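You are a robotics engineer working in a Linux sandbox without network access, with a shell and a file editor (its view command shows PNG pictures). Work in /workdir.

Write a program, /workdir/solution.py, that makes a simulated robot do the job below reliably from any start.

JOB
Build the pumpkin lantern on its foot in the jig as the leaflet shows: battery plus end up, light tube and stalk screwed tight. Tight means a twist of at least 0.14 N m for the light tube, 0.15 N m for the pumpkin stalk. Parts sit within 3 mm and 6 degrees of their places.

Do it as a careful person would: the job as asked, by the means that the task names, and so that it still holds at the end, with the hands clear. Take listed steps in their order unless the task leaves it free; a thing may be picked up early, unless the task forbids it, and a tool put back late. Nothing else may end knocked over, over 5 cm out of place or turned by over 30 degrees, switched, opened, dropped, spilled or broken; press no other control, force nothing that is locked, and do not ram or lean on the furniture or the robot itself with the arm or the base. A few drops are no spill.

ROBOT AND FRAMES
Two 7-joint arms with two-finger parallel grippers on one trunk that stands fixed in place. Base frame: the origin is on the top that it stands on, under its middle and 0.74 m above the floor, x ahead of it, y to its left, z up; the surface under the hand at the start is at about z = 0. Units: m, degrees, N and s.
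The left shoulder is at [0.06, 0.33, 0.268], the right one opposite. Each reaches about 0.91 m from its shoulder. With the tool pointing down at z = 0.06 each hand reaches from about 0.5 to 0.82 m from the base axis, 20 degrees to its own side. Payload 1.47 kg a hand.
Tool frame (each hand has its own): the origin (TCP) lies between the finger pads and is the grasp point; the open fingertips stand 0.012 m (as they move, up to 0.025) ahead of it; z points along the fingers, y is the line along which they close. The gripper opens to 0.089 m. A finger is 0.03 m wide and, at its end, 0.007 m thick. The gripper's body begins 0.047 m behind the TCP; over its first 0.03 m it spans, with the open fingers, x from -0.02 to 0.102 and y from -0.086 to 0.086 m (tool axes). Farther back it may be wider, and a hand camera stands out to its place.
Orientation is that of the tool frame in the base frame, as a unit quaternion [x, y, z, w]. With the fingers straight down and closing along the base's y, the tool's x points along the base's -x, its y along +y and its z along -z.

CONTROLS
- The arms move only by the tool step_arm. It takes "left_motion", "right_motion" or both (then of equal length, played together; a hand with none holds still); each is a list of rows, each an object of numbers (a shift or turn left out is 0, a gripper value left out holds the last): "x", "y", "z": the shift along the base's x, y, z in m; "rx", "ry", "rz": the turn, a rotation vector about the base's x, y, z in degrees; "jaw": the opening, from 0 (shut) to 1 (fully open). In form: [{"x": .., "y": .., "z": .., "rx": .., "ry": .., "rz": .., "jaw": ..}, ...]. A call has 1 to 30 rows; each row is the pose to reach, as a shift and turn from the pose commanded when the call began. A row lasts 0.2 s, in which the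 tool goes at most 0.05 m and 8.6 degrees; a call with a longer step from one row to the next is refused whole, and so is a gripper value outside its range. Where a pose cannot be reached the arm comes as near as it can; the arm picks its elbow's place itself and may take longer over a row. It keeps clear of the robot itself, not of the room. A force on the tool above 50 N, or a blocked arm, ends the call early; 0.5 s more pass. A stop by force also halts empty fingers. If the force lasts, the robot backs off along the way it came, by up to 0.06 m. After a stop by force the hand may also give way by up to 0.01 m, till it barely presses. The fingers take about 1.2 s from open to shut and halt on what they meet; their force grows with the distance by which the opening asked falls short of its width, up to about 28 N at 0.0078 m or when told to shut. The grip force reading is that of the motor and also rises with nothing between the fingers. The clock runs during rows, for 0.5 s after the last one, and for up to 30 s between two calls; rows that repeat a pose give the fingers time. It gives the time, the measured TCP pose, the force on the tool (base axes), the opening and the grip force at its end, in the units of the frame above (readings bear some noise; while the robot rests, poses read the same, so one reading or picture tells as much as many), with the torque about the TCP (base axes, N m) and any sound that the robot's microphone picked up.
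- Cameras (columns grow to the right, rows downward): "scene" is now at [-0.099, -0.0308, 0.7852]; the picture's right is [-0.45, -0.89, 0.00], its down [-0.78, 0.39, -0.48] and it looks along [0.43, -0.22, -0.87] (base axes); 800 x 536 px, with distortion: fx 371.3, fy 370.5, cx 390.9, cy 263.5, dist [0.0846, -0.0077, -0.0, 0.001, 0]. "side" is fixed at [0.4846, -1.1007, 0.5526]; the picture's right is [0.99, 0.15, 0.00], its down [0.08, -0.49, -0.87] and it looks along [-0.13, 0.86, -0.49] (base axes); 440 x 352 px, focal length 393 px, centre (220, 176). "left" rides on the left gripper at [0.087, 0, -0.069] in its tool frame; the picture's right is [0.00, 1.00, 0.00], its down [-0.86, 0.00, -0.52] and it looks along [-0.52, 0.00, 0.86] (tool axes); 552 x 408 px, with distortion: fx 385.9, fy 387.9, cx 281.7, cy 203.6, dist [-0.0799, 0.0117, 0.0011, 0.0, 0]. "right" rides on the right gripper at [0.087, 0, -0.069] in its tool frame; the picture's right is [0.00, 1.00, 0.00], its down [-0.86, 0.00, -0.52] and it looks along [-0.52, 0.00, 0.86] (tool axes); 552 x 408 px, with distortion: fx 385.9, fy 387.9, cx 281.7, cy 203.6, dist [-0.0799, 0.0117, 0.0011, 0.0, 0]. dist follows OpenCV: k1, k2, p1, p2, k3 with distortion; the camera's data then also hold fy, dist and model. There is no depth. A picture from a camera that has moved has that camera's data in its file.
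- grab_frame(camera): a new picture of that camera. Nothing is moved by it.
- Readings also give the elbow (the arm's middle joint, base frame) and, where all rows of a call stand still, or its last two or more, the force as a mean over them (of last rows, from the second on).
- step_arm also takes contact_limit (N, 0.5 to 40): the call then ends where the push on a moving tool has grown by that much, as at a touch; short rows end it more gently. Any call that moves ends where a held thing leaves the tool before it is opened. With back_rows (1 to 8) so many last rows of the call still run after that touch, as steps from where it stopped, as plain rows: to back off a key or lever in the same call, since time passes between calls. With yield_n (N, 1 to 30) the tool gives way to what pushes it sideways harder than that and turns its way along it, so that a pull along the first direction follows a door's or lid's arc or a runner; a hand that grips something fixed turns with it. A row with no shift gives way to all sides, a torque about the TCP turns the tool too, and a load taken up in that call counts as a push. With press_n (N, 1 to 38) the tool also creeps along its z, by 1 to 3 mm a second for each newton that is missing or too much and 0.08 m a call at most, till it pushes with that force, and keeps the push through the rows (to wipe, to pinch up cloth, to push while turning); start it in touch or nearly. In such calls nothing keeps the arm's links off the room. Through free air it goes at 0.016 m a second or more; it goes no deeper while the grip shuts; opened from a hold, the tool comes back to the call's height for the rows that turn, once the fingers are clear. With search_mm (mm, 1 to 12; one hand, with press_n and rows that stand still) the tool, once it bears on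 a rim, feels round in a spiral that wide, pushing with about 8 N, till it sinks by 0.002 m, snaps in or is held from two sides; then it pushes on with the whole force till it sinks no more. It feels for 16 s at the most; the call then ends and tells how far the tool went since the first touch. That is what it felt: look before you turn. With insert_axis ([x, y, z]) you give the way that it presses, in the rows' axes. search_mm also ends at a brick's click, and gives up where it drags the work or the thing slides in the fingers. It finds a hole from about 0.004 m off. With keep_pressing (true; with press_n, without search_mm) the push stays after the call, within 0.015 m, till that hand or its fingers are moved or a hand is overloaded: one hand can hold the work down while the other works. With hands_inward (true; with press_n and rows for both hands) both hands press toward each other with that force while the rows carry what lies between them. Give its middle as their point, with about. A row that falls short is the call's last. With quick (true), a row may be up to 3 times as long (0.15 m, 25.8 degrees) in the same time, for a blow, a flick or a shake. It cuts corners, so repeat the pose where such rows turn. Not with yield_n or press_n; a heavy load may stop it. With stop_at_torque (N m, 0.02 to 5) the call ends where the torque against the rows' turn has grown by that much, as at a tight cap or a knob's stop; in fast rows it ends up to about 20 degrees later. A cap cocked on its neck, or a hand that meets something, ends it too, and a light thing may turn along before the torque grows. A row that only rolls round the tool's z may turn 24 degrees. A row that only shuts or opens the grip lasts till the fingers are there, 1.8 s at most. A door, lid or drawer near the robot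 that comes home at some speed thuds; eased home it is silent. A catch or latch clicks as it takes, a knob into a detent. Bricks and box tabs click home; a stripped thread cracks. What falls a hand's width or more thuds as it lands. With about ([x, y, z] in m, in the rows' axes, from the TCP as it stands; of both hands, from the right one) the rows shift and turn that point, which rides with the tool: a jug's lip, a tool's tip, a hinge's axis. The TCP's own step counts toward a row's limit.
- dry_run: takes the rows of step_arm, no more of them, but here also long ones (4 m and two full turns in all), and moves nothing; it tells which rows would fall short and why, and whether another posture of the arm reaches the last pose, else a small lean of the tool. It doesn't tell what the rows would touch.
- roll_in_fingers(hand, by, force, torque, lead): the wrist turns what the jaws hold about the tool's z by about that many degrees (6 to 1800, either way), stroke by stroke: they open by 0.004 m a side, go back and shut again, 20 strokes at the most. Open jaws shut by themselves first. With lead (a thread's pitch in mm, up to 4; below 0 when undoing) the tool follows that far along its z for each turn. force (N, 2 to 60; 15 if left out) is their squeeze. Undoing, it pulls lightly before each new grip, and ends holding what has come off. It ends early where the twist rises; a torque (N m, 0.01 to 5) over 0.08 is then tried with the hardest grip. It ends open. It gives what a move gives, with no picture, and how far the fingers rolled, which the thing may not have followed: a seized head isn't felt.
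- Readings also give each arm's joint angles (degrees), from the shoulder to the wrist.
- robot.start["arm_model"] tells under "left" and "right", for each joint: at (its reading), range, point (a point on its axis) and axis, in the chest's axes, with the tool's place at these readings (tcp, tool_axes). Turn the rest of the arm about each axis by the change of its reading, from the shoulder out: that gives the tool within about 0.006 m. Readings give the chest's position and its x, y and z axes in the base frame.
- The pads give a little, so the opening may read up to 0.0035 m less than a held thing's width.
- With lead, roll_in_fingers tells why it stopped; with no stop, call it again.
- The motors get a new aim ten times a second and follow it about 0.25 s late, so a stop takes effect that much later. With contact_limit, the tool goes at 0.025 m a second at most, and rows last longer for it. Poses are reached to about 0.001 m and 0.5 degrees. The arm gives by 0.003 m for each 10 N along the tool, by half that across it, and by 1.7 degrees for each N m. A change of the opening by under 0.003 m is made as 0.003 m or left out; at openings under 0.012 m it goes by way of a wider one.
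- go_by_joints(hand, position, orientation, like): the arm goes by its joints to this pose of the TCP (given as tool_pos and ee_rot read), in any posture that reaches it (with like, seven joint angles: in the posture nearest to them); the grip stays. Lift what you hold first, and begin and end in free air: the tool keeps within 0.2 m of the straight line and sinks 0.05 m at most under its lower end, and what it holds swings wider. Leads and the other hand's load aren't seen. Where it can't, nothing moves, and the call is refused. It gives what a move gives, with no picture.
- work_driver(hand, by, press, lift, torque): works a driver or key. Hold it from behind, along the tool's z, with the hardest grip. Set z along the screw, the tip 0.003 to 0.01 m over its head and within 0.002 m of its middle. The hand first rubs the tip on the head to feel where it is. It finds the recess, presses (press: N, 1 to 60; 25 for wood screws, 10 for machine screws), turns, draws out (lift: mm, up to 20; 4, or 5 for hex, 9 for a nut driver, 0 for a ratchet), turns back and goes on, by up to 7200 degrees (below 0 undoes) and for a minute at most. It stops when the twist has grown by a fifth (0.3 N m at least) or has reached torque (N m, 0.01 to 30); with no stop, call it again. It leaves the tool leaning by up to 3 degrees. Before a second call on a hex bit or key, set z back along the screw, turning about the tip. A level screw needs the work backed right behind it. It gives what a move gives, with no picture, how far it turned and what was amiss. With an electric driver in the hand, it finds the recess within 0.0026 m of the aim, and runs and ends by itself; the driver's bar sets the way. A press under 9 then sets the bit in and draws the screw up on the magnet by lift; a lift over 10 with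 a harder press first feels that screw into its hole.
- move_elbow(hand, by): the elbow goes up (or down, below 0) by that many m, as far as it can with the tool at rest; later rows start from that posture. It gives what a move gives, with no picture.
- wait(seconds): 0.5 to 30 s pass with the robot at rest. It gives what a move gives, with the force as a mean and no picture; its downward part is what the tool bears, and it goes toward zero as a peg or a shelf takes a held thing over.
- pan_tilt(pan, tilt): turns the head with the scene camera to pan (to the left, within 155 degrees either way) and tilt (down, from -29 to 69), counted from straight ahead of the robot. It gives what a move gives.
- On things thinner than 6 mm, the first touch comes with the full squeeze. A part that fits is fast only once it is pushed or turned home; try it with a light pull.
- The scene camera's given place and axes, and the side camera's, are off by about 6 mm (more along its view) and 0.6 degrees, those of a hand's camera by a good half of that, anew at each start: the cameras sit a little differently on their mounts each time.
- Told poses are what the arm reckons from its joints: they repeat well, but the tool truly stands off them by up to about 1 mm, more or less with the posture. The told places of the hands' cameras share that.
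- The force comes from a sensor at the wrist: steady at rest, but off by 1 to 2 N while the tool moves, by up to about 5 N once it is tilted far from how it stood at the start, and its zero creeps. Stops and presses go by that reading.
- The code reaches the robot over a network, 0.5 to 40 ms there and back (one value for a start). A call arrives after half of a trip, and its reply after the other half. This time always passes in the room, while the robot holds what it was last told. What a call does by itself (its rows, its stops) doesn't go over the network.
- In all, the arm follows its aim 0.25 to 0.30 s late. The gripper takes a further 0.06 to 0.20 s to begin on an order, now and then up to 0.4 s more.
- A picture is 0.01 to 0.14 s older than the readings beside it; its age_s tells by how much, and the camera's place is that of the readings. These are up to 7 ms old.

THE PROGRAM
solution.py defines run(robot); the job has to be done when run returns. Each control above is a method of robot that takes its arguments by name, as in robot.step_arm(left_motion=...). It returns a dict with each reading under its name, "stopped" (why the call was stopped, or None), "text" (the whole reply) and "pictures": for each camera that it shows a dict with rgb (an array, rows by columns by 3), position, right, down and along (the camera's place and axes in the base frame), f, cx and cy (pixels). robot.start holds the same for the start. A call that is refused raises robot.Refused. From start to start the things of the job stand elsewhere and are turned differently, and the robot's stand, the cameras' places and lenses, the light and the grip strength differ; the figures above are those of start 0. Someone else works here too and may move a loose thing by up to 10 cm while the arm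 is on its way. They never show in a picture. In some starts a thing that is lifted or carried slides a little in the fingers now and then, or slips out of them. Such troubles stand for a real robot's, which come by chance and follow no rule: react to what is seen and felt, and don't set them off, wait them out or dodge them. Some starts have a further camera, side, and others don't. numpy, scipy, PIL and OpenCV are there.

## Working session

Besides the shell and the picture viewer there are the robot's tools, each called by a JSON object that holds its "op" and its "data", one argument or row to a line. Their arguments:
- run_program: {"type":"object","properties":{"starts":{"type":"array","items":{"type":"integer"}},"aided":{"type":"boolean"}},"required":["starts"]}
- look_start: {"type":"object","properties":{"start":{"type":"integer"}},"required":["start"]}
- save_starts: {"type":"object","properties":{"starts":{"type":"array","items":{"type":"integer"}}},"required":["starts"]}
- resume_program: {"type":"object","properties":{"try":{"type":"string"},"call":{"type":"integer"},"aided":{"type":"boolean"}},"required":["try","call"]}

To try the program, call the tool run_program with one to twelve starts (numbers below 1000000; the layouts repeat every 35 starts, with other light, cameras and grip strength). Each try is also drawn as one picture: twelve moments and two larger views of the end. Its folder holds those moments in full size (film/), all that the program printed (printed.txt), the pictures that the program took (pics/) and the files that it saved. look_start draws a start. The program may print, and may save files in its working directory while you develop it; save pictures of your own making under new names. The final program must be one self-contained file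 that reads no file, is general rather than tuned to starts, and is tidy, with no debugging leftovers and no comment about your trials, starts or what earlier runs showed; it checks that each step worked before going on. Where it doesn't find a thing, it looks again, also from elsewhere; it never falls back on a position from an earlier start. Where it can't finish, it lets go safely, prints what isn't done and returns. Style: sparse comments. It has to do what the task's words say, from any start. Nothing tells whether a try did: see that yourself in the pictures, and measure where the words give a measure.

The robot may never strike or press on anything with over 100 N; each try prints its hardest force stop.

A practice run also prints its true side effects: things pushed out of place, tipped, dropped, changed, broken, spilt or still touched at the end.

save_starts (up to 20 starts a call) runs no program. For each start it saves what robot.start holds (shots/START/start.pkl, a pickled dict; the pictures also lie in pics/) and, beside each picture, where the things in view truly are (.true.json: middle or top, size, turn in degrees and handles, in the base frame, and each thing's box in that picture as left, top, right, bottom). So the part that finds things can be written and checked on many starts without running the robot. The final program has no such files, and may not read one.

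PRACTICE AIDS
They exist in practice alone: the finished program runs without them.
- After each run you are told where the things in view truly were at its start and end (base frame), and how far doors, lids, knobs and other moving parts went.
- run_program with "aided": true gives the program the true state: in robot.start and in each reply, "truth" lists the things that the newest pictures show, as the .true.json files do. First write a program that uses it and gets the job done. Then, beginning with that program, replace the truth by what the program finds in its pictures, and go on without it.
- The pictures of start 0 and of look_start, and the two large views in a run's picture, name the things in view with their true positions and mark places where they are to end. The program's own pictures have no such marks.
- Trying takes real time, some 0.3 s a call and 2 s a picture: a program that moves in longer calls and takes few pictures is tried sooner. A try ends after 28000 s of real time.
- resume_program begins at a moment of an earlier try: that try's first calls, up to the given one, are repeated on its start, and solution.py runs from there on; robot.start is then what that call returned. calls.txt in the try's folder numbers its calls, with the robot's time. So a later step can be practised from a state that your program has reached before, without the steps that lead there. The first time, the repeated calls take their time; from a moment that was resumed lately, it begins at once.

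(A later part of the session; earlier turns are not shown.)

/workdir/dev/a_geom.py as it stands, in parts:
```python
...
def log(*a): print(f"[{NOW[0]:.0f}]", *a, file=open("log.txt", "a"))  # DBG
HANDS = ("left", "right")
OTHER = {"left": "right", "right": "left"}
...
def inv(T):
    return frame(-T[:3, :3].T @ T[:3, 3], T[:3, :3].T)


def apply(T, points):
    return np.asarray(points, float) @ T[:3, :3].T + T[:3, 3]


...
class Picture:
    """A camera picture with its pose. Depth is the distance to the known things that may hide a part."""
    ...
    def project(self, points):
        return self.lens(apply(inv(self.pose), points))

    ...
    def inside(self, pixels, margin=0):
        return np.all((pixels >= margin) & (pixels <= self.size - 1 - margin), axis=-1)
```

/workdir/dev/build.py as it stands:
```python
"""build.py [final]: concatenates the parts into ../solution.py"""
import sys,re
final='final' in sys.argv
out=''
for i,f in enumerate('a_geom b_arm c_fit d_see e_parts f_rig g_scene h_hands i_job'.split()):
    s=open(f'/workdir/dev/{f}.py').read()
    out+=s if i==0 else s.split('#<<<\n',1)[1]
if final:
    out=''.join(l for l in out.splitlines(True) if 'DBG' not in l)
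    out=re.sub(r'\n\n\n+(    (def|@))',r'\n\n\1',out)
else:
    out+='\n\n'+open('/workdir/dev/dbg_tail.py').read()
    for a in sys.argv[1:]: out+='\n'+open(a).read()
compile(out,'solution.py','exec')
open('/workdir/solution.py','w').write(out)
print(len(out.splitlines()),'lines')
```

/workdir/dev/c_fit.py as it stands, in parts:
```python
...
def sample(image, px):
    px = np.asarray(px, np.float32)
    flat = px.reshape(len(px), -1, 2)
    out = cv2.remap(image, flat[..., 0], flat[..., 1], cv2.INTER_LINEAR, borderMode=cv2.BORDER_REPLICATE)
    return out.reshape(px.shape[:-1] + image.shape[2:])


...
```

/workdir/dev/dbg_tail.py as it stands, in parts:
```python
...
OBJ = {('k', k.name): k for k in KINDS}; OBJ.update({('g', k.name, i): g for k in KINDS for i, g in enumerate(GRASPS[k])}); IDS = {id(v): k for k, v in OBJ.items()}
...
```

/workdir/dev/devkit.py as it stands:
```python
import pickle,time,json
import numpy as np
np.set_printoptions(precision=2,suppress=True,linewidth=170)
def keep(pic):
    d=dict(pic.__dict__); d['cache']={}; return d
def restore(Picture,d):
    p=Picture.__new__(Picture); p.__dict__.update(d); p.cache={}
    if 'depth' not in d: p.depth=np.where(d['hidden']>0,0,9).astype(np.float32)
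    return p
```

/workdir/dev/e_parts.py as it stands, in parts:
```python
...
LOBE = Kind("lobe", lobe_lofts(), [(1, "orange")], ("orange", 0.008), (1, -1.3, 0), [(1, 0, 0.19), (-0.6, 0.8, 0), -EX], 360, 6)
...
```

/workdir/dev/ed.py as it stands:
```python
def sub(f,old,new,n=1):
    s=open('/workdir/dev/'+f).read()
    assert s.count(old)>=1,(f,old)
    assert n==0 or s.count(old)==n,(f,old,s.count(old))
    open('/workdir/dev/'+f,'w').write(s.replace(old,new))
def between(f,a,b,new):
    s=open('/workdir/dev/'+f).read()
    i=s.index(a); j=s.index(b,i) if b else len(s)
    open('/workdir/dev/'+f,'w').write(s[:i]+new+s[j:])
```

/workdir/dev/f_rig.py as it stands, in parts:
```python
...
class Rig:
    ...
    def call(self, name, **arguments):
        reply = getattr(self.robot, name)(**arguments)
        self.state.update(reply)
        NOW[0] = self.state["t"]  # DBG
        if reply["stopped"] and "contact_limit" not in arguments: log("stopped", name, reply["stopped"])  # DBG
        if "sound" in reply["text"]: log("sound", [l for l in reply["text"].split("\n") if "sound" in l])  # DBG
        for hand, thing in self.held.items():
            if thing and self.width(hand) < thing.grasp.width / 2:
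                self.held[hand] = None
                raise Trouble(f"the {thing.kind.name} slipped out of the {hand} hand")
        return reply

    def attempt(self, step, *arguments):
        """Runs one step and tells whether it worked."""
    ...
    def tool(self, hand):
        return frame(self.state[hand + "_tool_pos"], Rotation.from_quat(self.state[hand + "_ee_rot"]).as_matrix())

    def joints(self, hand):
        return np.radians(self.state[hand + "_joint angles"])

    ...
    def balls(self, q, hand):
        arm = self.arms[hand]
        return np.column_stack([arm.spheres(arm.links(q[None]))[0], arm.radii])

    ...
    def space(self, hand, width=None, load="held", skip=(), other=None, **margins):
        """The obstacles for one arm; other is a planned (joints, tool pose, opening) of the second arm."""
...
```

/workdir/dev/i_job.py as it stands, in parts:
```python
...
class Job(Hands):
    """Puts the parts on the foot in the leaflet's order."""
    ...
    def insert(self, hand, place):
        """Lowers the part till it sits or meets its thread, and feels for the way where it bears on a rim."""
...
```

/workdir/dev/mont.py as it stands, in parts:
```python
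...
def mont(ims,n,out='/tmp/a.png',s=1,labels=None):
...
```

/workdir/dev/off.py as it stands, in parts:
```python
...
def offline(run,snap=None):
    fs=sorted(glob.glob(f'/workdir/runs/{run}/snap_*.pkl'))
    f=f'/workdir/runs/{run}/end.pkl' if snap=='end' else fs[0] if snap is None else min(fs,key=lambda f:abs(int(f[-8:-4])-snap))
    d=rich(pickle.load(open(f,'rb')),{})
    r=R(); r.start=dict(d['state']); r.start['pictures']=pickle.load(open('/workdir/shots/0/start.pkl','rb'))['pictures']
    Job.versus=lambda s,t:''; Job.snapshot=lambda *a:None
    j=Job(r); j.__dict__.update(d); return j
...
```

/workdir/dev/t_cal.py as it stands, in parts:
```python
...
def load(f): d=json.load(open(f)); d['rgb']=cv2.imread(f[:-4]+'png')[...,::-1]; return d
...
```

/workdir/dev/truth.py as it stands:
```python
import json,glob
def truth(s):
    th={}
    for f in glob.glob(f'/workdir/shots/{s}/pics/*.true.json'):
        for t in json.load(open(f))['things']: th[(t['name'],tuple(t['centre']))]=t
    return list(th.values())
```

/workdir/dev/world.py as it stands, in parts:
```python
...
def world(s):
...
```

```bash
cd /workdir/dev; cat drive.py ex.py; ls -la /workdir/runs/021_start0 | head -20; ls /workdir/runs/021_start0/film; for n in 192 194 204; do cat /workdir/runs/021_start0/pics/${n}_*.json | cut -c1-200; echo; done
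```

```text
import pickle,traceback,io,os
from i_job import *
from devkit import *
class Counted:
    def __init__(s,r,n): s._r=r; s.n=n; s.start=r.start; s.Refused=r.Refused
    def __getattr__(s,k):
        f=getattr(s._r,k)
        def g(**a): s.n+=1; return f(**a)
        return g
OBJ={('k',k.name):k for k in KINDS}; OBJ.update({('g',k.name,i):g for k in KINDS for i,g in enumerate(GRASPS[k])}); IDS={id(v):k for k,v in OBJ.items()}
class P(pickle.Pickler):
    def persistent_id(s,o): return IDS.get(id(o))
class U(pickle.Unpickler):
    def persistent_load(s,k): return OBJ[k]
def save(job,name):
    job.lens.cache={}; d={k:v for k,v in job.__dict__.items() if k not in('robot','state','cells')}
    P(open(name+'.pkl','wb')).dump((job.robot.n,d,job.state['arm_model'])); print('== checkpoint',name,'call',job.robot.n,'t',job.state['t'])
def drive(robot,steps,resume=None):
    if resume:
        n,d,am=U(open('/workdir/runs/'+resume+'.pkl','rb')).load()
        st=dict(robot.start); st['arm_model']=am; st['pictures']={h:robot.grab_frame(camera=h)['pictures'][h] for h in HANDS}
        c=Counted(robot,n+2); c.start=st; job=Job(c); job.__dict__.update(d)
    else: job=Job(Counted(robot,0))
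    for i,s in enumerate(steps):
        try: getattr(job,s)() if isinstance(s,str) else s(job)
        except Trouble as e: print('TROUBLE',s,e); break
        if isinstance(s,str): save(job,f'{s}{i}')
    dump(job)
def dump(job):
    for e in LOG:
        for p in e[3]: p.cache={}
    P(open('log.pkl','wb')).dump((LOG,job.foot)); LOG.clear()
import numpy as np, time, os, pickle
from scipy.spatial.transform import Rotation as Rot
CAM=np.array([0.087,0,-0.069]); ALONG=np.array([-0.517,0,0.856])
R0=np.array([[-1,0,0],[0,1,0],[0,0,-1.]])
def pose(r,h): return np.array(r[h+'_tool_pos']),Rot.from_quat(r[h+'_ee_rot']).as_matrix()
def look_pose(target,d,az,el):
    az=np.radians(az); 
    R=Rot.from_euler('z',az).as_matrix()@Rot.from_euler('y',-np.radians(el-31.1)).as_matrix()@R0
    c=np.array(target)-d*(R@ALONG)
    return c-R@CAM,R
def go(robot,h,p,R,**k):
    try:
        r=robot.go_by_joints(hand=h,position=list(map(float,p)),orientation=list(map(float,Rot.from_matrix(R).as_quat())),**k)
        if r['stopped']: print('stopped',r['stopped'])
        return r
    except robot.Refused as e: print('refused',str(e)[:150])
shots=[]
def snap(robot,h,tag):
    r=robot.grab_frame(camera=h); p=r['pictures'][h]; shots.append((tag,p,r.get('truth'))); return p
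def dump(name='shots.pkl'): pickle.dump(shots,open(name,'wb'))
total 56400
drwxr-xr-x  4 agent agent     4096 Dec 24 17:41 .
drwxr-xr-x 40 agent agent     4096 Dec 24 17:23 ..
-rw-r--r--  1 agent agent    10219 Jan  1  1970 calls.txt
-rw-r--r--  1 agent agent 18172169 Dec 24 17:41 end.pkl
drwxr-xr-x  2 agent agent     4096 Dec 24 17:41 film
-rw-r--r--  1 agent agent  1500711 Jan  1  1970 film.png
-rw-r--r--  1 agent agent     9572 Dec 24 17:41 log.txt
drwxr-xr-x  2 agent agent     4096 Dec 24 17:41 pics
-rw-r--r--  1 agent agent      112 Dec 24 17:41 printed.txt
-rw-r--r--  1 agent agent 19746725 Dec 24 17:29 snap_0359.pkl
-rw-r--r--  1 agent agent 18171569 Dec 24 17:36 snap_0740.pkl
-rw-r--r--  1 agent agent   109249 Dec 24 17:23 solution.py
00_0s.png
01_27s.png
02_58s.png
03_82s.png
04_112s.png
05_143s.png
06_279s.png
07_346s.png
08_432s.png
09_534s.png
10_696s.png
11_932s.png


{"position": [0.4143, -0.3564, 0.1456], "right": [-0.9914, 0.1302, -0.0098], "down": [0.0904, 0.7392, 0.6674], "along": [0.0942, 0.6608, -0.7447], "f": 385.9, "cx": 281.7, "cy": 203.6, "fy": 387.9, "d
cat: '/workdir/runs/021_start0/pics/192_*.json': No such file or directory
cat: '/workdir/runs/021_start0/pics/194_*.json': No such file or directory
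```

```bash
cd /workdir/dev; cat > /tmp/e.py <<'E'
import sys; sys.path.insert(0,'/workdir/dev')
from ed import *
sub('f_rig.py','''        NOW[0] = self.state["t"]  # DBG
''','''        NOW[0] = self.state["t"]  # DBG
        self.trace(name, arguments, reply)  # DBG
''')
open('/workdir/dev/dbg_tail.py','a').write('''
PRESS = ['']
def trace(job, name, arguments, reply):
    press = ''.join(l for l in reply['text'].split('\\n') if 'hardest press' in l)
    if name != 'wait':
        print(f"{NOW[0]:.1f}", name, arguments.get('hand', ''), *[np.degrees(job.joints(h)).round().astype(int).tolist() for h in HANDS], np.round(arguments.get('like', [])).astype(int).tolist(), file=open('moves.txt', 'a'))
    if press != PRESS[0]: PRESS[0] = press; log('PRESS', name, press)
Job.trace = trace
def rich(o, seen):
    if isinstance(o, tuple):
        if o[0] == 'OBJ': return OBJ.get(o[1])
        if o[0] == 'tuple': return tuple(rich(v, seen) for v in o[1])
        if o[1] not in seen:
            c = {'Thing': Thing, 'Picture': Picture}[o[0]]; x = seen[o[1]] = c.__new__(c); x.__dict__.update(rich(o[2], seen))
            if c is Picture: x.cache = {}
        return seen[o[1]]
    if isinstance(o, dict): return {k: rich(v, seen) for k, v in o.items()}
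    if isinstance(o, list): return [rich(v, seen) for v in o]
    return o
def resumed(robot, snap):
    d = rich(pickle.load(open('/workdir/runs/' + snap, 'rb')), {}); d.pop('LOG'); st = d.pop('state'); st.update(robot.start)
    st['pictures'] = {h: robot.grab_frame(camera=h)['pictures'][h] for h in HANDS}
    class W:
        start = st
        def __getattr__(s, k): return getattr(robot, k)
    job = Job(W()); job.__dict__.update(d); return job
''')
E
python3 /tmp/e.py; cat > /tmp/r.py <<'E'
def run(robot):
    job = resumed(robot, '021_start0/snap_0359.pkl'); job.attempt(job.recover); job.attempt(job.add, LOBE)
E
python3 build.py /tmp/r.py
```

```text
2136 lines
```

{"op": "resume_program", "data": {
  "try": "021_start0",
  "call": 187,
  "aided": true
}}

```text
start 0: the program ran to its end; ended at 392 s after 24 calls; force stops 0; side effects: none; picture: runs/022_start0/film.png
truly, at the start (base frame, m): battery middle [0.228, 0.014, 0.025], turned -60.0 degrees; pumpkin lobe middle [0.181, -0.192, 0.019], turned -117.0 degrees; pumpkin lobe middle [0.262, -0.363, 0.019], turned 27.0 degrees; pumpkin lobe middle [0.389, -0.054, 0.019], turned 11.0 degrees; pumpkin lobe middle [0.422, -0.305, 0.019], turned 82.0 degrees; pumpkin lobe middle [0.486, -0.251, 0.019], turned 116.0 degrees; pumpkin lobe middle [0.548, -0.093, 0.019], turned 54.0 degrees; pumpkin crown middle [0.166, 0.066, 0.012], turned 125.0 degrees; pumpkin leaf middle [0.605, -0.524, 0.004], turned -19.0 degrees; light tube middle [0.578, -0.358, 0.016], turned -61.0 degrees; pumpkin stalk middle [0.782, -0.235, 0.016], turned -160.0 degrees; lantern foot middle [0.375, -0.191, 0.016], turned -45.0 degrees; lantern leaflet middle [0.628, 0.026, 0.133], turned -49.0 degrees
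truly, at the end (base frame, m): battery middle [0.375, -0.19, 0.029], turned -102.0 degrees; pumpkin lobe middle [0.181, -0.192, 0.019], turned -117.0 degrees; pumpkin lobe middle [0.262, -0.363, 0.019], turned 27.0 degrees; pumpkin lobe middle [0.42, -0.178, 0.06], turned 16.0 degrees; pumpkin lobe middle [0.387, -0.145, 0.06], turned 76.0 degrees; pumpkin lobe middle [0.486, -0.251, 0.019], turned 116.0 degrees; pumpkin lobe middle [0.548, -0.093, 0.019], turned 54.0 degrees; pumpkin crown middle [0.166, 0.066, 0.012], turned 125.0 degrees; pumpkin leaf middle [0.605, -0.524, 0.004], turned -19.0 degrees; light tube middle [0.375, -0.191, 0.085], turned 76.0 degrees; pumpkin stalk middle [0.782, -0.235, 0.016], turned -160.0 degrees; lantern foot middle [0.375, -0.191, 0.016], turned -44.0 degrees; lantern leaflet middle [0.628, 0.026, 0.133], turned -49.0 degrees
```

```bash
cd /workdir; cut -c1-200 runs/022_start0/log.txt; cat runs/022_start0/moves.txt
```

```text
[366] held lobe right ['l', 'r'] q0.77 s0.97 [ 0.41 -0.02 -1.22] [ 0.46 -0.29  0.34] | err [-0.12 -1.28 -0.54] tilt 60/120
[370] grip left 0.0122 28.1
[370] forces [-0.5 -0.8  0.3] [-0.2 -0.6 -0.1]
[381] held lobe left ['l'] q0.86 s0.75 [0.15 1.05 0.06] [-0.07 -0.47  0.6 ] | err [-0.59  0.31 -1.  ] tilt 0/180
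[389] down left [-0.78 -0.73 -0.61] F [ 0.1 -1.1  0.1] M [-0.04 -0.01 -0.01] 0.0122 True []
361.4 go_by_joints right [3, -32, -4, 150, 46, 71, -110] [44, -2, 7, 150, 120, 39, -148] [52, -2, 0, 150, 120, 39, -148]
362.2 step_arm  [3, -32, -4, 150, 46, 71, -110] [44, -2, 7, 150, 120, 39, -148] []
363.8 go_by_joints left [-37, -28, -3, 156, 41, 97, -142] [44, -2, 7, 150, 120, 39, -148] [-40, -28, 0, 156, 42, 98, -142]
367.4 step_arm  [-31, -32, 3, 164, 51, 90, -140] [44, -2, 7, 150, 120, 39, -148] []
368.9 step_arm  [-28, -32, 6, 167, 55, 86, -140] [44, -2, 7, 150, 120, 39, -148] []
370.3 step_arm  [-28, -32, 6, 167, 55, 86, -140] [44, -2, 7, 150, 120, 39, -148] []
371.5 step_arm  [-28, -32, 6, 167, 55, 86, -140] [44, -2, 7, 150, 120, 39, -148] []
372.6 step_arm  [-28, -32, 6, 167, 55, 86, -140] [47, -15, -2, 158, 108, 40, -139] []
374.5 go_by_joints right [-28, -32, 6, 167, 55, 86, -140] [0, -18, -2, 143, 54, 56, -140] [-1, -18, -1, 143, 54, 57, -139]
377.1 go_by_joints right [-28, -32, 6, 167, 55, 86, -140] [-47, -22, -2, 128, -1, 74, -139] [-50, -22, 0, 128, 0, 74, -139]
380.2 go_by_joints left [53, 22, 4, 84, -1, 75, -47] [-47, -22, -2, 128, -1, 74, -139] [56, 22, 0, 84, 0, 75, -48]
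382.1 step_arm  [53, 21, 4, 84, -1, 74, -47] [-47, -22, -2, 128, -1, 74, -139] []
387.0 step_arm  [54, 26, 2, 96, 0, 58, -47] [-47, -22, -2, 128, -1, 74, -139] []
389.2 step_arm  [54, 27, 2, 98, 0, 54, -47] [-47, -22, -2, 128, -1, 74, -139] []
390.8 step_arm  [55, 27, 2, 98, -1, 55, -47] [-47, -22, -2, 128, -1, 74, -139] []
392.1 step_arm  [54, 23, 2, 93, -1, 63, -47] [-47, -22, -2, 128, -1, 74, -139] []
```

```bash
cd /workdir; cat > solution.py <<'E'
def run(robot):
    print([l for l in robot.start['text'].split('\n') if 'press' in l or 'joint angles' in l or 'tool_pos' in l])
E
```

```text
(no output)
```

{"op": "resume_program", "data": {
  "try": "021_start0",
  "call": 200
}}

```text
start 0: the program ran to its end; ended at 376 s after 0 calls; force stops 0; side effects: pk lobe is still touched; picture: runs/023_start0/film.png
truly, at the start (base frame, m): battery middle [0.228, 0.014, 0.025], turned -60.0 degrees; pumpkin lobe middle [0.181, -0.192, 0.019], turned -117.0 degrees; pumpkin lobe middle [0.262, -0.363, 0.019], turned 27.0 degrees; pumpkin lobe middle [0.389, -0.054, 0.019], turned 11.0 degrees; pumpkin lobe middle [0.422, -0.305, 0.019], turned 82.0 degrees; pumpkin lobe middle [0.486, -0.251, 0.019], turned 116.0 degrees; pumpkin lobe middle [0.548, -0.093, 0.019], turned 54.0 degrees; pumpkin crown middle [0.166, 0.066, 0.012], turned 125.0 degrees; pumpkin leaf middle [0.605, -0.524, 0.004], turned -19.0 degrees; light tube middle [0.578, -0.358, 0.016], turned -61.0 degrees; pumpkin stalk middle [0.782, -0.235, 0.016], turned -160.0 degrees; lantern foot middle [0.375, -0.191, 0.016], turned -45.0 degrees; lantern leaflet middle [0.628, 0.026, 0.133], turned -49.0 degrees
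truly, at the end (base frame, m): pumpkin lobe middle [0.181, -0.192, 0.019], turned -117.0 degrees; pumpkin lobe middle [0.262, -0.363, 0.019], turned 27.0 degrees; pumpkin lobe middle [0.42, -0.178, 0.06], turned 16.0 degrees; pumpkin lobe middle [0.281, 0.159, 0.144], turned 89.0 degrees; pumpkin lobe middle [0.486, -0.251, 0.019], turned 116.0 degrees; pumpkin lobe middle [0.548, -0.093, 0.019], turned 54.0 degrees; pumpkin crown middle [0.166, 0.066, 0.012], turned 125.0 degrees; pumpkin leaf middle [0.605, -0.524, 0.004], turned -19.0 degrees; light tube middle [0.375, -0.191, 0.085], turned 76.0 degrees; pumpkin stalk middle [0.782, -0.235, 0.016], turned -160.0 degrees; lantern foot middle [0.375, -0.191, 0.016], turned -44.0 degrees; lantern leaflet middle [0.628, 0.026, 0.133], turned -49.0 degrees
['left_tool_pos: [0.2807, 0.2148, 0.1845]', 'left_joint angles: [-28.4, -32.2, 5.6, 166.9, 55.4, 85.9, -140.2]', 'right_tool_pos: [0.4571, -0.2114, 0.241]', 'right_joint angles: [0.2, -18.7, -2.2, 143.2, 53.9, 56.1, -139.1]', 'hardest press of base, trunk or arm so far: 31 N']
```

{"op": "resume_program", "data": {
  "try": "021_start0",
  "call": 199
}}

```text
start 0: the program ran to its end; ended at 373 s after 0 calls; force stops 0; side effects: pk lobe is still touched; picture: runs/024_start0/film.png
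truly, at the start (base frame, m): battery middle [0.228, 0.014, 0.025], turned -60.0 degrees; pumpkin lobe middle [0.181, -0.192, 0.019], turned -117.0 degrees; pumpkin lobe middle [0.262, -0.363, 0.019], turned 27.0 degrees; pumpkin lobe middle [0.389, -0.054, 0.019], turned 11.0 degrees; pumpkin lobe middle [0.422, -0.305, 0.019], turned 82.0 degrees; pumpkin lobe middle [0.486, -0.251, 0.019], turned 116.0 degrees; pumpkin lobe middle [0.548, -0.093, 0.019], turned 54.0 degrees; pumpkin crown middle [0.166, 0.066, 0.012], turned 125.0 degrees; pumpkin leaf middle [0.605, -0.524, 0.004], turned -19.0 degrees; light tube middle [0.578, -0.358, 0.016], turned -61.0 degrees; pumpkin stalk middle [0.782, -0.235, 0.016], turned -160.0 degrees; lantern foot middle [0.375, -0.191, 0.016], turned -45.0 degrees; lantern leaflet middle [0.628, 0.026, 0.133], turned -49.0 degrees
truly, at the end (base frame, m): pumpkin lobe middle [0.181, -0.192, 0.019], turned -117.0 degrees; pumpkin lobe middle [0.262, -0.363, 0.019], turned 27.0 degrees; pumpkin lobe middle [0.42, -0.178, 0.06], turned 16.0 degrees; pumpkin lobe middle [0.281, 0.159, 0.144], turned 89.0 degrees; pumpkin lobe middle [0.486, -0.251, 0.019], turned 116.0 degrees; pumpkin lobe middle [0.548, -0.093, 0.019], turned 54.0 degrees; pumpkin crown middle [0.166, 0.066, 0.012], turned 125.0 degrees; pumpkin leaf middle [0.605, -0.524, 0.004], turned -19.0 degrees; light tube middle [0.375, -0.191, 0.085], turned 76.0 degrees; pumpkin stalk middle [0.782, -0.235, 0.016], turned -160.0 degrees; lantern foot middle [0.375, -0.191, 0.016], turned -44.0 degrees; lantern leaflet middle [0.628, 0.026, 0.133], turned -49.0 degrees
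['left_tool_pos: [0.2807, 0.2149, 0.1845]', 'left_joint angles: [-28.4, -32.2, 5.5, 166.9, 55.3, 85.9, -140.2]', 'right_tool_pos: [0.2796, 0.0276, 0.1643]', 'right_joint angles: [47.7, -15.2, -2.1, 158.3, 108.4, 39.0, -139.3]', 'hardest press of base, trunk or arm so far: 31 N']
```

{"op": "resume_program", "data": {
  "try": "021_start0",
  "call": 190
}}

```text
start 0: the program ran to its end; ended at 364 s after 0 calls; force stops 0; side effects: pk lobe is still touched; picture: runs/025_start0/film.png
truly, at the start (base frame, m): battery middle [0.228, 0.014, 0.025], turned -60.0 degrees; pumpkin lobe middle [0.181, -0.192, 0.019], turned -117.0 degrees; pumpkin lobe middle [0.262, -0.363, 0.019], turned 27.0 degrees; pumpkin lobe middle [0.389, -0.054, 0.019], turned 11.0 degrees; pumpkin lobe middle [0.422, -0.305, 0.019], turned 82.0 degrees; pumpkin lobe middle [0.486, -0.251, 0.019], turned 116.0 degrees; pumpkin lobe middle [0.548, -0.093, 0.019], turned 54.0 degrees; pumpkin crown middle [0.166, 0.066, 0.012], turned 125.0 degrees; pumpkin leaf middle [0.605, -0.524, 0.004], turned -19.0 degrees; light tube middle [0.578, -0.358, 0.016], turned -61.0 degrees; pumpkin stalk middle [0.782, -0.235, 0.016], turned -160.0 degrees; lantern foot middle [0.375, -0.191, 0.016], turned -45.0 degrees; lantern leaflet middle [0.628, 0.026, 0.133], turned -49.0 degrees
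truly, at the end (base frame, m): pumpkin lobe middle [0.181, -0.192, 0.019], turned -117.0 degrees; pumpkin lobe middle [0.262, -0.363, 0.019], turned 27.0 degrees; pumpkin lobe middle [0.42, -0.178, 0.06], turned 16.0 degrees; pumpkin lobe middle [0.28, 0.159, 0.144], turned 89.0 degrees; pumpkin lobe middle [0.486, -0.251, 0.019], turned 116.0 degrees; pumpkin lobe middle [0.548, -0.093, 0.019], turned 54.0 degrees; pumpkin crown middle [0.166, 0.066, 0.012], turned 125.0 degrees; pumpkin leaf middle [0.605, -0.524, 0.004], turned -19.0 degrees; light tube middle [0.375, -0.191, 0.085], turned 76.0 degrees; pumpkin stalk middle [0.782, -0.235, 0.016], turned -160.0 degrees; lantern foot middle [0.375, -0.191, 0.016], turned -44.0 degrees; lantern leaflet middle [0.628, 0.026, 0.133], turned -49.0 degrees
['left_tool_pos: [0.2795, 0.2929, 0.2282]', 'left_joint angles: [-37.0, -28.1, -3.1, 155.9, 41.3, 97.0, -141.5]', 'right_tool_pos: [0.2799, 0.0803, 0.1345]', 'right_joint angles: [44.4, -1.9, 7.4, 149.8, 120.7, 38.5, -148.1]']
```

{"op": "resume_program", "data": {
  "try": "021_start0",
  "call": 196
}}

```text
start 0: the program ran to its end; ended at 369 s after 0 calls; force stops 0; side effects: pk lobe is still touched; picture: runs/026_start0/film.png
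truly, at the start (base frame, m): battery middle [0.228, 0.014, 0.025], turned -60.0 degrees; pumpkin lobe middle [0.181, -0.192, 0.019], turned -117.0 degrees; pumpkin lobe middle [0.262, -0.363, 0.019], turned 27.0 degrees; pumpkin lobe middle [0.389, -0.054, 0.019], turned 11.0 degrees; pumpkin lobe middle [0.422, -0.305, 0.019], turned 82.0 degrees; pumpkin lobe middle [0.486, -0.251, 0.019], turned 116.0 degrees; pumpkin lobe middle [0.548, -0.093, 0.019], turned 54.0 degrees; pumpkin crown middle [0.166, 0.066, 0.012], turned 125.0 degrees; pumpkin leaf middle [0.605, -0.524, 0.004], turned -19.0 degrees; light tube middle [0.578, -0.358, 0.016], turned -61.0 degrees; pumpkin stalk middle [0.782, -0.235, 0.016], turned -160.0 degrees; lantern foot middle [0.375, -0.191, 0.016], turned -45.0 degrees; lantern leaflet middle [0.628, 0.026, 0.133], turned -49.0 degrees
truly, at the end (base frame, m): pumpkin lobe middle [0.181, -0.192, 0.019], turned -117.0 degrees; pumpkin lobe middle [0.262, -0.363, 0.019], turned 27.0 degrees; pumpkin lobe middle [0.42, -0.178, 0.06], turned 16.0 degrees; pumpkin lobe middle [0.28, 0.159, 0.144], turned 89.0 degrees; pumpkin lobe middle [0.486, -0.251, 0.019], turned 116.0 degrees; pumpkin lobe middle [0.548, -0.093, 0.019], turned 54.0 degrees; pumpkin crown middle [0.166, 0.066, 0.012], turned 125.0 degrees; pumpkin leaf middle [0.605, -0.524, 0.004], turned -19.0 degrees; light tube middle [0.375, -0.191, 0.085], turned 76.0 degrees; pumpkin stalk middle [0.782, -0.235, 0.016], turned -160.0 degrees; lantern foot middle [0.375, -0.191, 0.016], turned -44.0 degrees; lantern leaflet middle [0.628, 0.026, 0.133], turned -49.0 degrees
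['left_tool_pos: [0.2804, 0.2146, 0.1844]', 'left_joint angles: [-28.4, -31.9, 5.5, 166.9, 55.4, 86.0, -140.3]', 'right_tool_pos: [0.28, 0.0802, 0.1344]', 'right_joint angles: [44.4, -1.9, 7.4, 149.9, 120.7, 38.5, -148.1]', 'hardest press of base, trunk or arm so far: 31 N']
```

{"op": "resume_program", "data": {
  "try": "021_start0",
  "call": 198
}}

```text
start 0: the program ran to its end; ended at 372 s after 0 calls; force stops 0; side effects: pk lobe is still touched; picture: runs/027_start0/film.png
truly, at the start (base frame, m): battery middle [0.228, 0.014, 0.025], turned -60.0 degrees; pumpkin lobe middle [0.181, -0.192, 0.019], turned -117.0 degrees; pumpkin lobe middle [0.262, -0.363, 0.019], turned 27.0 degrees; pumpkin lobe middle [0.389, -0.054, 0.019], turned 11.0 degrees; pumpkin lobe middle [0.422, -0.305, 0.019], turned 82.0 degrees; pumpkin lobe middle [0.486, -0.251, 0.019], turned 116.0 degrees; pumpkin lobe middle [0.548, -0.093, 0.019], turned 54.0 degrees; pumpkin crown middle [0.166, 0.066, 0.012], turned 125.0 degrees; pumpkin leaf middle [0.605, -0.524, 0.004], turned -19.0 degrees; light tube middle [0.578, -0.358, 0.016], turned -61.0 degrees; pumpkin stalk middle [0.782, -0.235, 0.016], turned -160.0 degrees; lantern foot middle [0.375, -0.191, 0.016], turned -45.0 degrees; lantern leaflet middle [0.628, 0.026, 0.133], turned -49.0 degrees
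truly, at the end (base frame, m): pumpkin lobe middle [0.181, -0.192, 0.019], turned -117.0 degrees; pumpkin lobe middle [0.262, -0.363, 0.019], turned 27.0 degrees; pumpkin lobe middle [0.42, -0.178, 0.06], turned 16.0 degrees; pumpkin lobe middle [0.281, 0.159, 0.144], turned 89.0 degrees; pumpkin lobe middle [0.486, -0.251, 0.019], turned 116.0 degrees; pumpkin lobe middle [0.548, -0.093, 0.019], turned 54.0 degrees; pumpkin crown middle [0.166, 0.066, 0.012], turned 125.0 degrees; pumpkin leaf middle [0.605, -0.524, 0.004], turned -19.0 degrees; light tube middle [0.375, -0.191, 0.085], turned 76.0 degrees; pumpkin stalk middle [0.782, -0.235, 0.016], turned -160.0 degrees; lantern foot middle [0.375, -0.191, 0.016], turned -44.0 degrees; lantern leaflet middle [0.628, 0.026, 0.133], turned -49.0 degrees
['left_tool_pos: [0.2807, 0.2149, 0.1845]', 'left_joint angles: [-28.4, -32.2, 5.5, 166.9, 55.3, 85.9, -140.2]', 'right_tool_pos: [0.2801, 0.0804, 0.1347]', 'right_joint angles: [44.4, -1.9, 7.4, 149.8, 120.8, 38.5, -148.1]', 'hardest press of base, trunk or arm so far: 31 N']
```

```bash
cd /workdir/dev; cat > v_tmp.py <<'E'
from world import *
j=offline('021_start0',359)
qL=np.radians([-28.4, -31.9, 5.5, 166.9, 55.4, 86.0, -140.3]); qR=np.radians([44.4, -1.9, 7.4, 149.9, 120.7, 38.5, -148.1])
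a=j.arms['left']; print(np.degrees(a.low),np.degrees(a.high))
for h,q,o in (('left',qL,qR),('right',qR,qL)):
    print(h,(j.space(h,0.02,None,('held',),other=(o,j.arms[OTHER[h]].tool(o)[0],0.012),margin=0.002).why(q)*1000).round())
B=j.balls(qL,'left'); D=np.linalg.norm(B[:,None,:3]-B[:,:3],axis=2)-B[:,3:]-B[:,3]
print(a.link); print((D[a.link>=4][:,a.link<=3]*1000).round())
E
python3 v_tmp.py
```

```text
[-171. -112. -171.    1. -171.  -91. -171.] [171. 114. 171. 177. 171. 174. 171.]
left [[ 15. 162.  inf 261. 179.  50.  44.  51.]]
right [[ 15. 152.  inf 261. 242. 402. 105. 192.]]
[0 0 0 1 1 2 2 2 2 3 3 4 4 4 4 4 5 5 5 5 6 6 6 6]
[[415. 362. 305. 246. 183. 206. 158.  90.  31. -14. -48.]
 [411. 357. 297. 236. 171. 192. 146.  85.  37.   1. -34.]
 [402. 347. 287. 225. 158. 172. 131.  80.  50.  25.  -1.]
 [390. 335. 275. 213. 145. 152. 111.  67.  48.  30.  12.]
 [361. 306. 247. 185. 118. 126.  93.  61.  60.  59.  58.]
 [331. 277. 219. 160.  95. 103.  81.  65.  81.  94. 104.]
 [287. 235. 179. 122.  63.  78.  70.  68.  98. 124. 146.]
 [255. 205. 152. 101.  52.  73.  82.  94. 134. 168. 197.]
 [237. 191. 143. 100.  63.  81. 104. 127. 172. 209. 240.]
 [276. 231. 184. 141. 100. 105. 123. 147. 191. 222. 245.]
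 [258. 217. 175. 139. 108. 112. 141. 173. 222. 257. 284.]
 [268. 231. 194. 164. 138. 148. 179. 210. 258. 293. 319.]
 [238. 202. 167. 139. 118. 116. 154. 195. 251. 289. 320.]]
```

View /workdir/runs/026_start0/film.png

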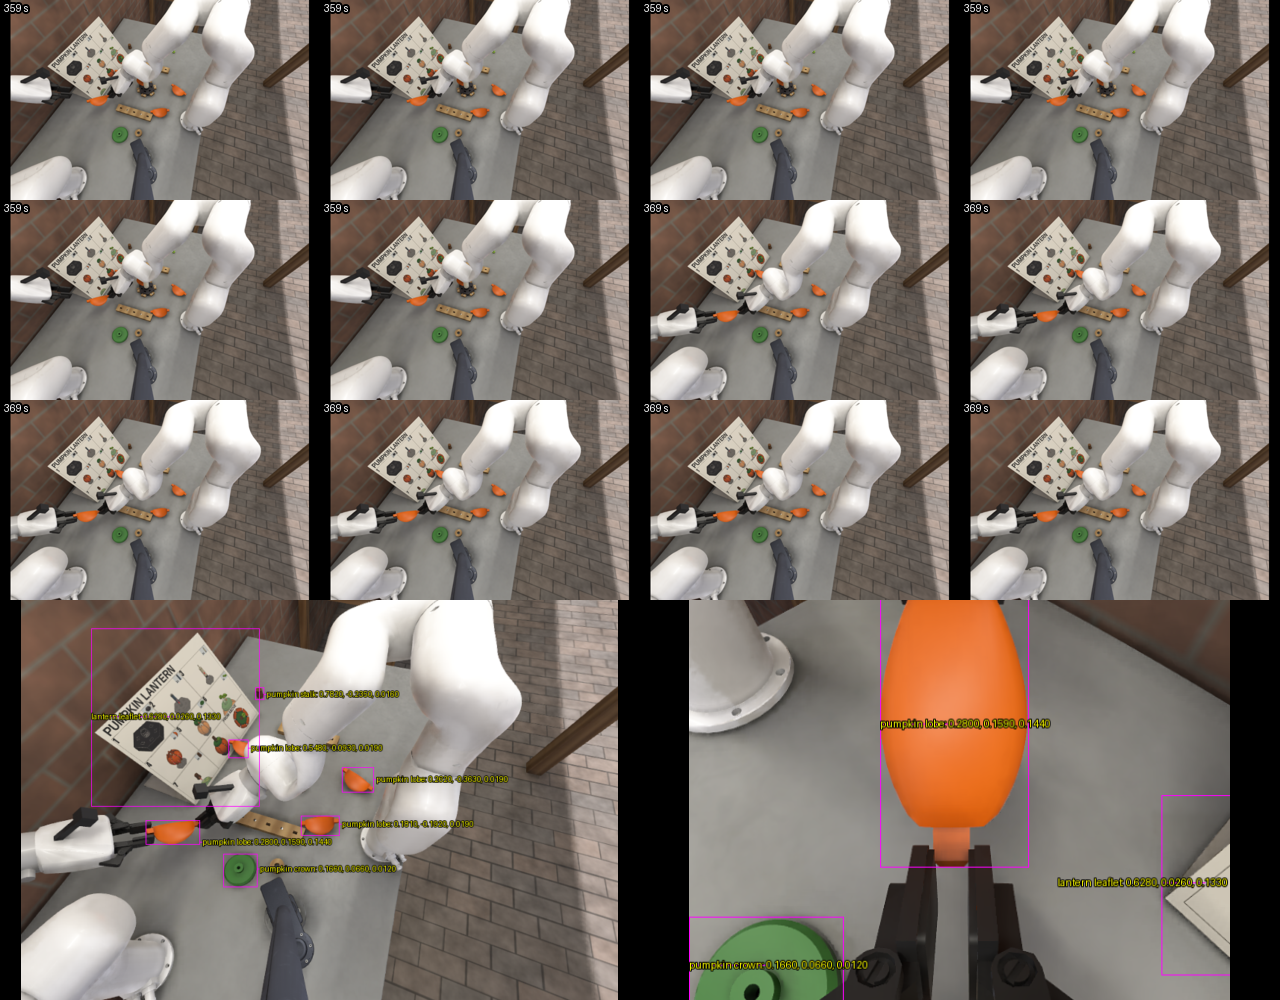

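{"op": "resume_program", "data": {
  "try": "021_start0",
  "call": 193
}}

```text
start 0: the program ran to its end; ended at 366 s after 0 calls; force stops 0; side effects: pk lobe is still touched; picture: runs/028_start0/film.png
truly, at the start (base frame, m): battery middle [0.228, 0.014, 0.025], turned -60.0 degrees; pumpkin lobe middle [0.181, -0.192, 0.019], turned -117.0 degrees; pumpkin lobe middle [0.262, -0.363, 0.019], turned 27.0 degrees; pumpkin lobe middle [0.389, -0.054, 0.019], turned 11.0 degrees; pumpkin lobe middle [0.422, -0.305, 0.019], turned 82.0 degrees; pumpkin lobe middle [0.486, -0.251, 0.019], turned 116.0 degrees; pumpkin lobe middle [0.548, -0.093, 0.019], turned 54.0 degrees; pumpkin crown middle [0.166, 0.066, 0.012], turned 125.0 degrees; pumpkin leaf middle [0.605, -0.524, 0.004], turned -19.0 degrees; light tube middle [0.578, -0.358, 0.016], turned -61.0 degrees; pumpkin stalk middle [0.782, -0.235, 0.016], turned -160.0 degrees; lantern foot middle [0.375, -0.191, 0.016], turned -45.0 degrees; lantern leaflet middle [0.628, 0.026, 0.133], turned -49.0 degrees
truly, at the end (base frame, m): pumpkin lobe middle [0.181, -0.192, 0.019], turned -117.0 degrees; pumpkin lobe middle [0.262, -0.363, 0.019], turned 27.0 degrees; pumpkin lobe middle [0.42, -0.178, 0.06], turned 16.0 degrees; pumpkin lobe middle [0.28, 0.159, 0.144], turned 89.0 degrees; pumpkin lobe middle [0.486, -0.251, 0.019], turned 116.0 degrees; pumpkin lobe middle [0.548, -0.093, 0.019], turned 54.0 degrees; pumpkin crown middle [0.166, 0.066, 0.012], turned 125.0 degrees; pumpkin leaf middle [0.605, -0.524, 0.004], turned -19.0 degrees; light tube middle [0.375, -0.191, 0.085], turned 76.0 degrees; pumpkin stalk middle [0.782, -0.235, 0.016], turned -160.0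 degrees; lantern foot middle [0.375, -0.191, 0.016], turned -44.0 degrees; lantern leaflet middle [0.628, 0.026, 0.133], turned -49.0 degrees
['left_tool_pos: [0.2794, 0.2929, 0.2282]', 'left_joint angles: [-37.0, -28.1, -3.2, 155.9, 41.3, 97.0, -141.4]', 'right_tool_pos: [0.2798, 0.0804, 0.1347]', 'right_joint angles: [44.4, -1.9, 7.4, 149.8, 120.7, 38.5, -148.1]', 'hardest press of base, trunk or arm so far: 31 N']
```

{"op": "resume_program", "data": {
  "try": "021_start0",
  "call": 195
}}

```text
start 0: the program ran to its end; ended at 367 s after 0 calls; force stops 0; side effects: pk lobe is still touched; picture: runs/029_start0/film.png
truly, at the start (base frame, m): battery middle [0.228, 0.014, 0.025], turned -60.0 degrees; pumpkin lobe middle [0.181, -0.192, 0.019], turned -117.0 degrees; pumpkin lobe middle [0.262, -0.363, 0.019], turned 27.0 degrees; pumpkin lobe middle [0.389, -0.054, 0.019], turned 11.0 degrees; pumpkin lobe middle [0.422, -0.305, 0.019], turned 82.0 degrees; pumpkin lobe middle [0.486, -0.251, 0.019], turned 116.0 degrees; pumpkin lobe middle [0.548, -0.093, 0.019], turned 54.0 degrees; pumpkin crown middle [0.166, 0.066, 0.012], turned 125.0 degrees; pumpkin leaf middle [0.605, -0.524, 0.004], turned -19.0 degrees; light tube middle [0.578, -0.358, 0.016], turned -61.0 degrees; pumpkin stalk middle [0.782, -0.235, 0.016], turned -160.0 degrees; lantern foot middle [0.375, -0.191, 0.016], turned -45.0 degrees; lantern leaflet middle [0.628, 0.026, 0.133], turned -49.0 degrees
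truly, at the end (base frame, m): pumpkin lobe middle [0.181, -0.192, 0.019], turned -117.0 degrees; pumpkin lobe middle [0.262, -0.363, 0.019], turned 27.0 degrees; pumpkin lobe middle [0.42, -0.178, 0.06], turned 16.0 degrees; pumpkin lobe middle [0.28, 0.159, 0.144], turned 89.0 degrees; pumpkin lobe middle [0.486, -0.251, 0.019], turned 116.0 degrees; pumpkin lobe middle [0.548, -0.093, 0.019], turned 54.0 degrees; pumpkin crown middle [0.166, 0.066, 0.012], turned 125.0 degrees; pumpkin leaf middle [0.605, -0.524, 0.004], turned -19.0 degrees; light tube middle [0.375, -0.191, 0.085], turned 76.0 degrees; pumpkin stalk middle [0.782, -0.235, 0.016], turned -160.0 degrees; lantern foot middle [0.375, -0.191, 0.016], turned -44.0 degrees; lantern leaflet middle [0.628, 0.026, 0.133], turned -49.0 degrees
['left_tool_pos: [0.2803, 0.2368, 0.1973]', 'left_joint angles: [-31.2, -31.0, 2.7, 163.9, 50.4, 89.6, -140.6]', 'right_tool_pos: [0.28, 0.0802, 0.1344]', 'right_joint angles: [44.4, -1.9, 7.4, 149.9, 120.7, 38.5, -148.1]', 'hardest press of base, trunk or arm so far: 31 N']
```

```bash
cd /workdir/dev; cat > v_tmp.py <<'E'
from world import *
ims=[];lab=[]
for s in (0,1,2,5,7,13,24,34):
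    j=world(s); p=Picture(pickle.load(open(f'/workdir/shots/{s}/start.pkl','rb'))['pictures']['scene'])
    X,Y=np.meshgrid(np.arange(-0.9,0.9,0.004),np.arange(0.3,-0.9,-0.004)); P=apply(j.leaflet,np.stack([X,Y,0*X],-1)); px=p.project(P)
    im=sample(p.rgb,px)*p.inside(px)[...,None].astype(np.uint8)
    for y in (0.1,0.2): im[int((0.3-y)/0.004),::6]=(255,255,0)
    ims.append(im); lab.append(s)
mont(ims,3,labels=lab)
j=offline('021_start0',359)
qL=np.radians([-37.0, -28.1, -3.2, 155.9, 41.3, 97.0, -141.4]); qR=np.radians([44.4, -1.9, 7.4, 149.9, 120.7, 38.5, -148.1])
for h,q,o in (('left',qL,qR),('right',qR,qL)):
    print(h,(j.space(h,0.02,None,('held',),other=(o,j.arms[OTHER[h]].tool(o)[0],0.012),margin=0.002).why(q)*1000).round())
B=j.balls(qL,'left'); print(apply(inv(j.leaflet),B[:,:3])[:,1]+B[:,3])
E
python3 v_tmp.py
```

```text
left [[ 15. 162.  inf 264. 182.   1.  94.  46.]]
right [[ 15. 152.  inf 264. 242. 402. 105. 192.]]
[-0.17 -0.18 -0.18 -0.18 -0.17 -0.18 -0.21 -0.24 -0.27 -0.28 -0.27 -0.27 -0.22 -0.17 -0.16 -0.12 -0.08 -0.05 -0.02  0.01  0.04  0.06  0.1   0.07]
```

View /tmp/a.png

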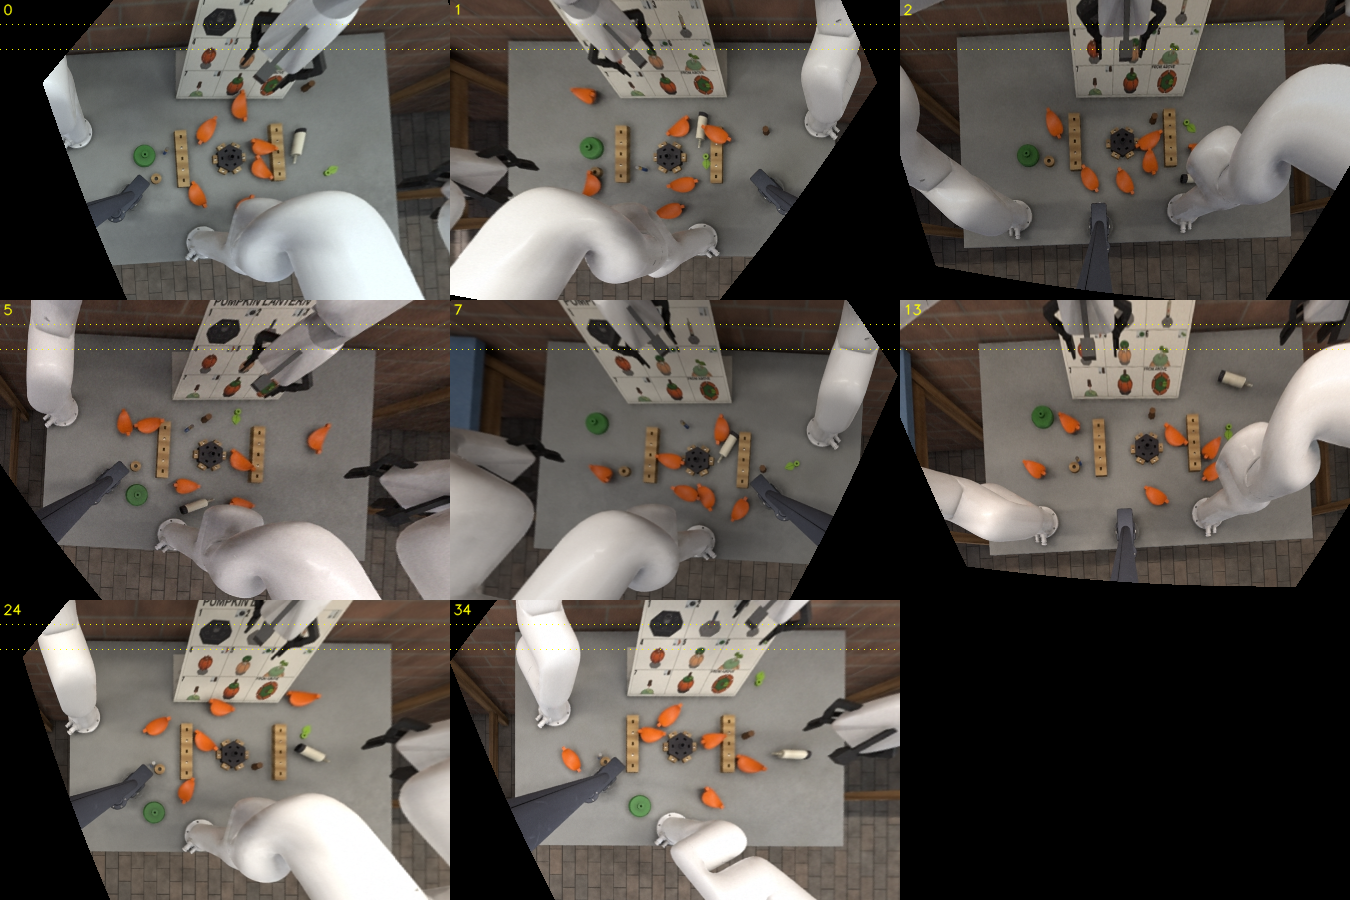

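```bash
cd /workdir/dev; cat > v_tmp.py <<'E'
from world import *
ims=[];lab=[]
for s in (0,1,2,5,7,13,24,34,12):
    j=world(s); p=Picture(pickle.load(open(f'/workdir/shots/{s}/start.pkl','rb'))['pictures']['scene']); F=j.foot['left']
    X,Y=np.meshgrid(np.arange(-1.8,1.8,0.008),np.arange(0.8,-1.4,-0.008)); P=apply(F,np.stack([X,Y,0*X-0.74],-1)); px=p.project(P)
    im=(255*(sample(p.rgb,px)/255)**0.7).astype(np.uint8)*p.inside(px)[...,None].astype(np.uint8)
    for x in (-1.2,-1,-0.8,0.8,1,1.2): im[::6,int((x+1.8)/0.008)]=(255,255,0)
    im[int((0.8-0.45)/0.008),::6]=(255,255,0)
    for h in HANDS: b=apply(inv(F),j.arms[h].shoulder); cv2.circle(im,(int((b[0]+1.8)/0.008),int((0.8-b[1])/0.008)),6,(255,0,255))
    ims.append(im); lab.append(s); print(s,[apply(inv(F),j.arms[h].shoulder)[:2] for h in HANDS],apply(inv(F),j.leaflet[:3,3]))
mont(ims,3,labels=lab)
E
python3 v_tmp.py
```

```text
0 [array([-0.59,  0.15]), array([-0.12, -0.32])] [0.03 0.33 0.  ]
1 [array([ 0.12, -0.32]), array([0.59, 0.15])] [0.01 0.33 0.  ]
2 [array([-0.43, -0.27]), array([ 0.23, -0.27])] [0.04 0.28 0.  ]
5 [array([-0.59,  0.15]), array([-0.12, -0.32])] [0.05 0.32 0.  ]
7 [array([ 0.02, -0.32]), array([0.49, 0.15])] [-0.09  0.32  0.  ]
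13 [array([-0.43, -0.27]), array([ 0.23, -0.27])] [-0.07  0.3   0.  ]
24 [array([-0.59,  0.15]), array([-0.12, -0.32])] [-0.03  0.31  0.  ]
34 [array([-0.49,  0.15]), array([-0.02, -0.32])] [0.  0.3 0. ]
12 [array([ 0.12, -0.32]), array([0.59, 0.15])] [-0.08  0.31  0.  ]
```

View /tmp/a.png

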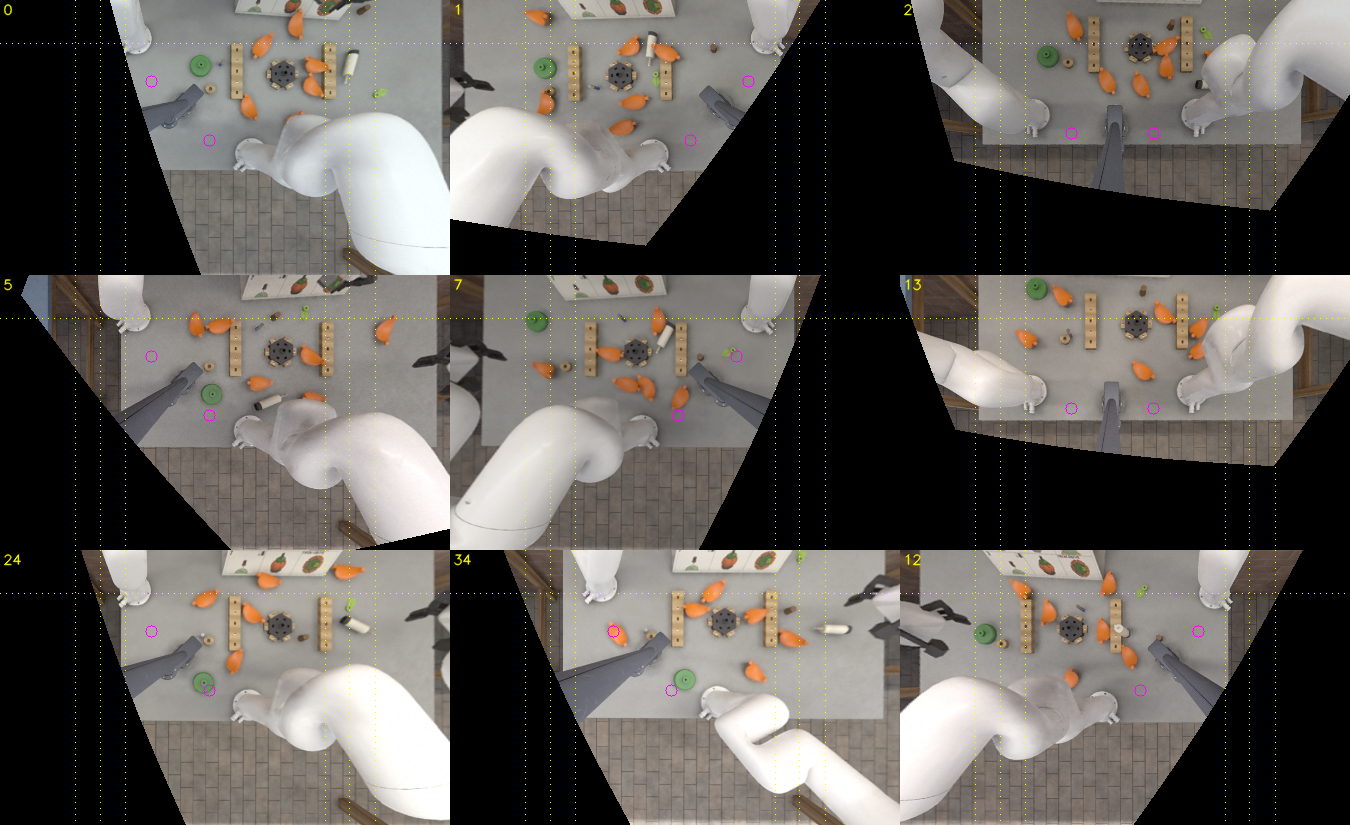

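```bash
cd /workdir/dev; cat > v_tmp.py <<'E'
from world import *
ims=[];lab=[]
for s in range(35):
    P=pickle.load(open(f'/workdir/shots/{s}/start.pkl','rb'))['pictures']
    if 'side' in P and len(ims)<6: ims.append(P['side']['rgb']); lab.append(s)
mont(ims,3,labels=lab)
E
python3 v_tmp.py
```

```text
(no output)
```

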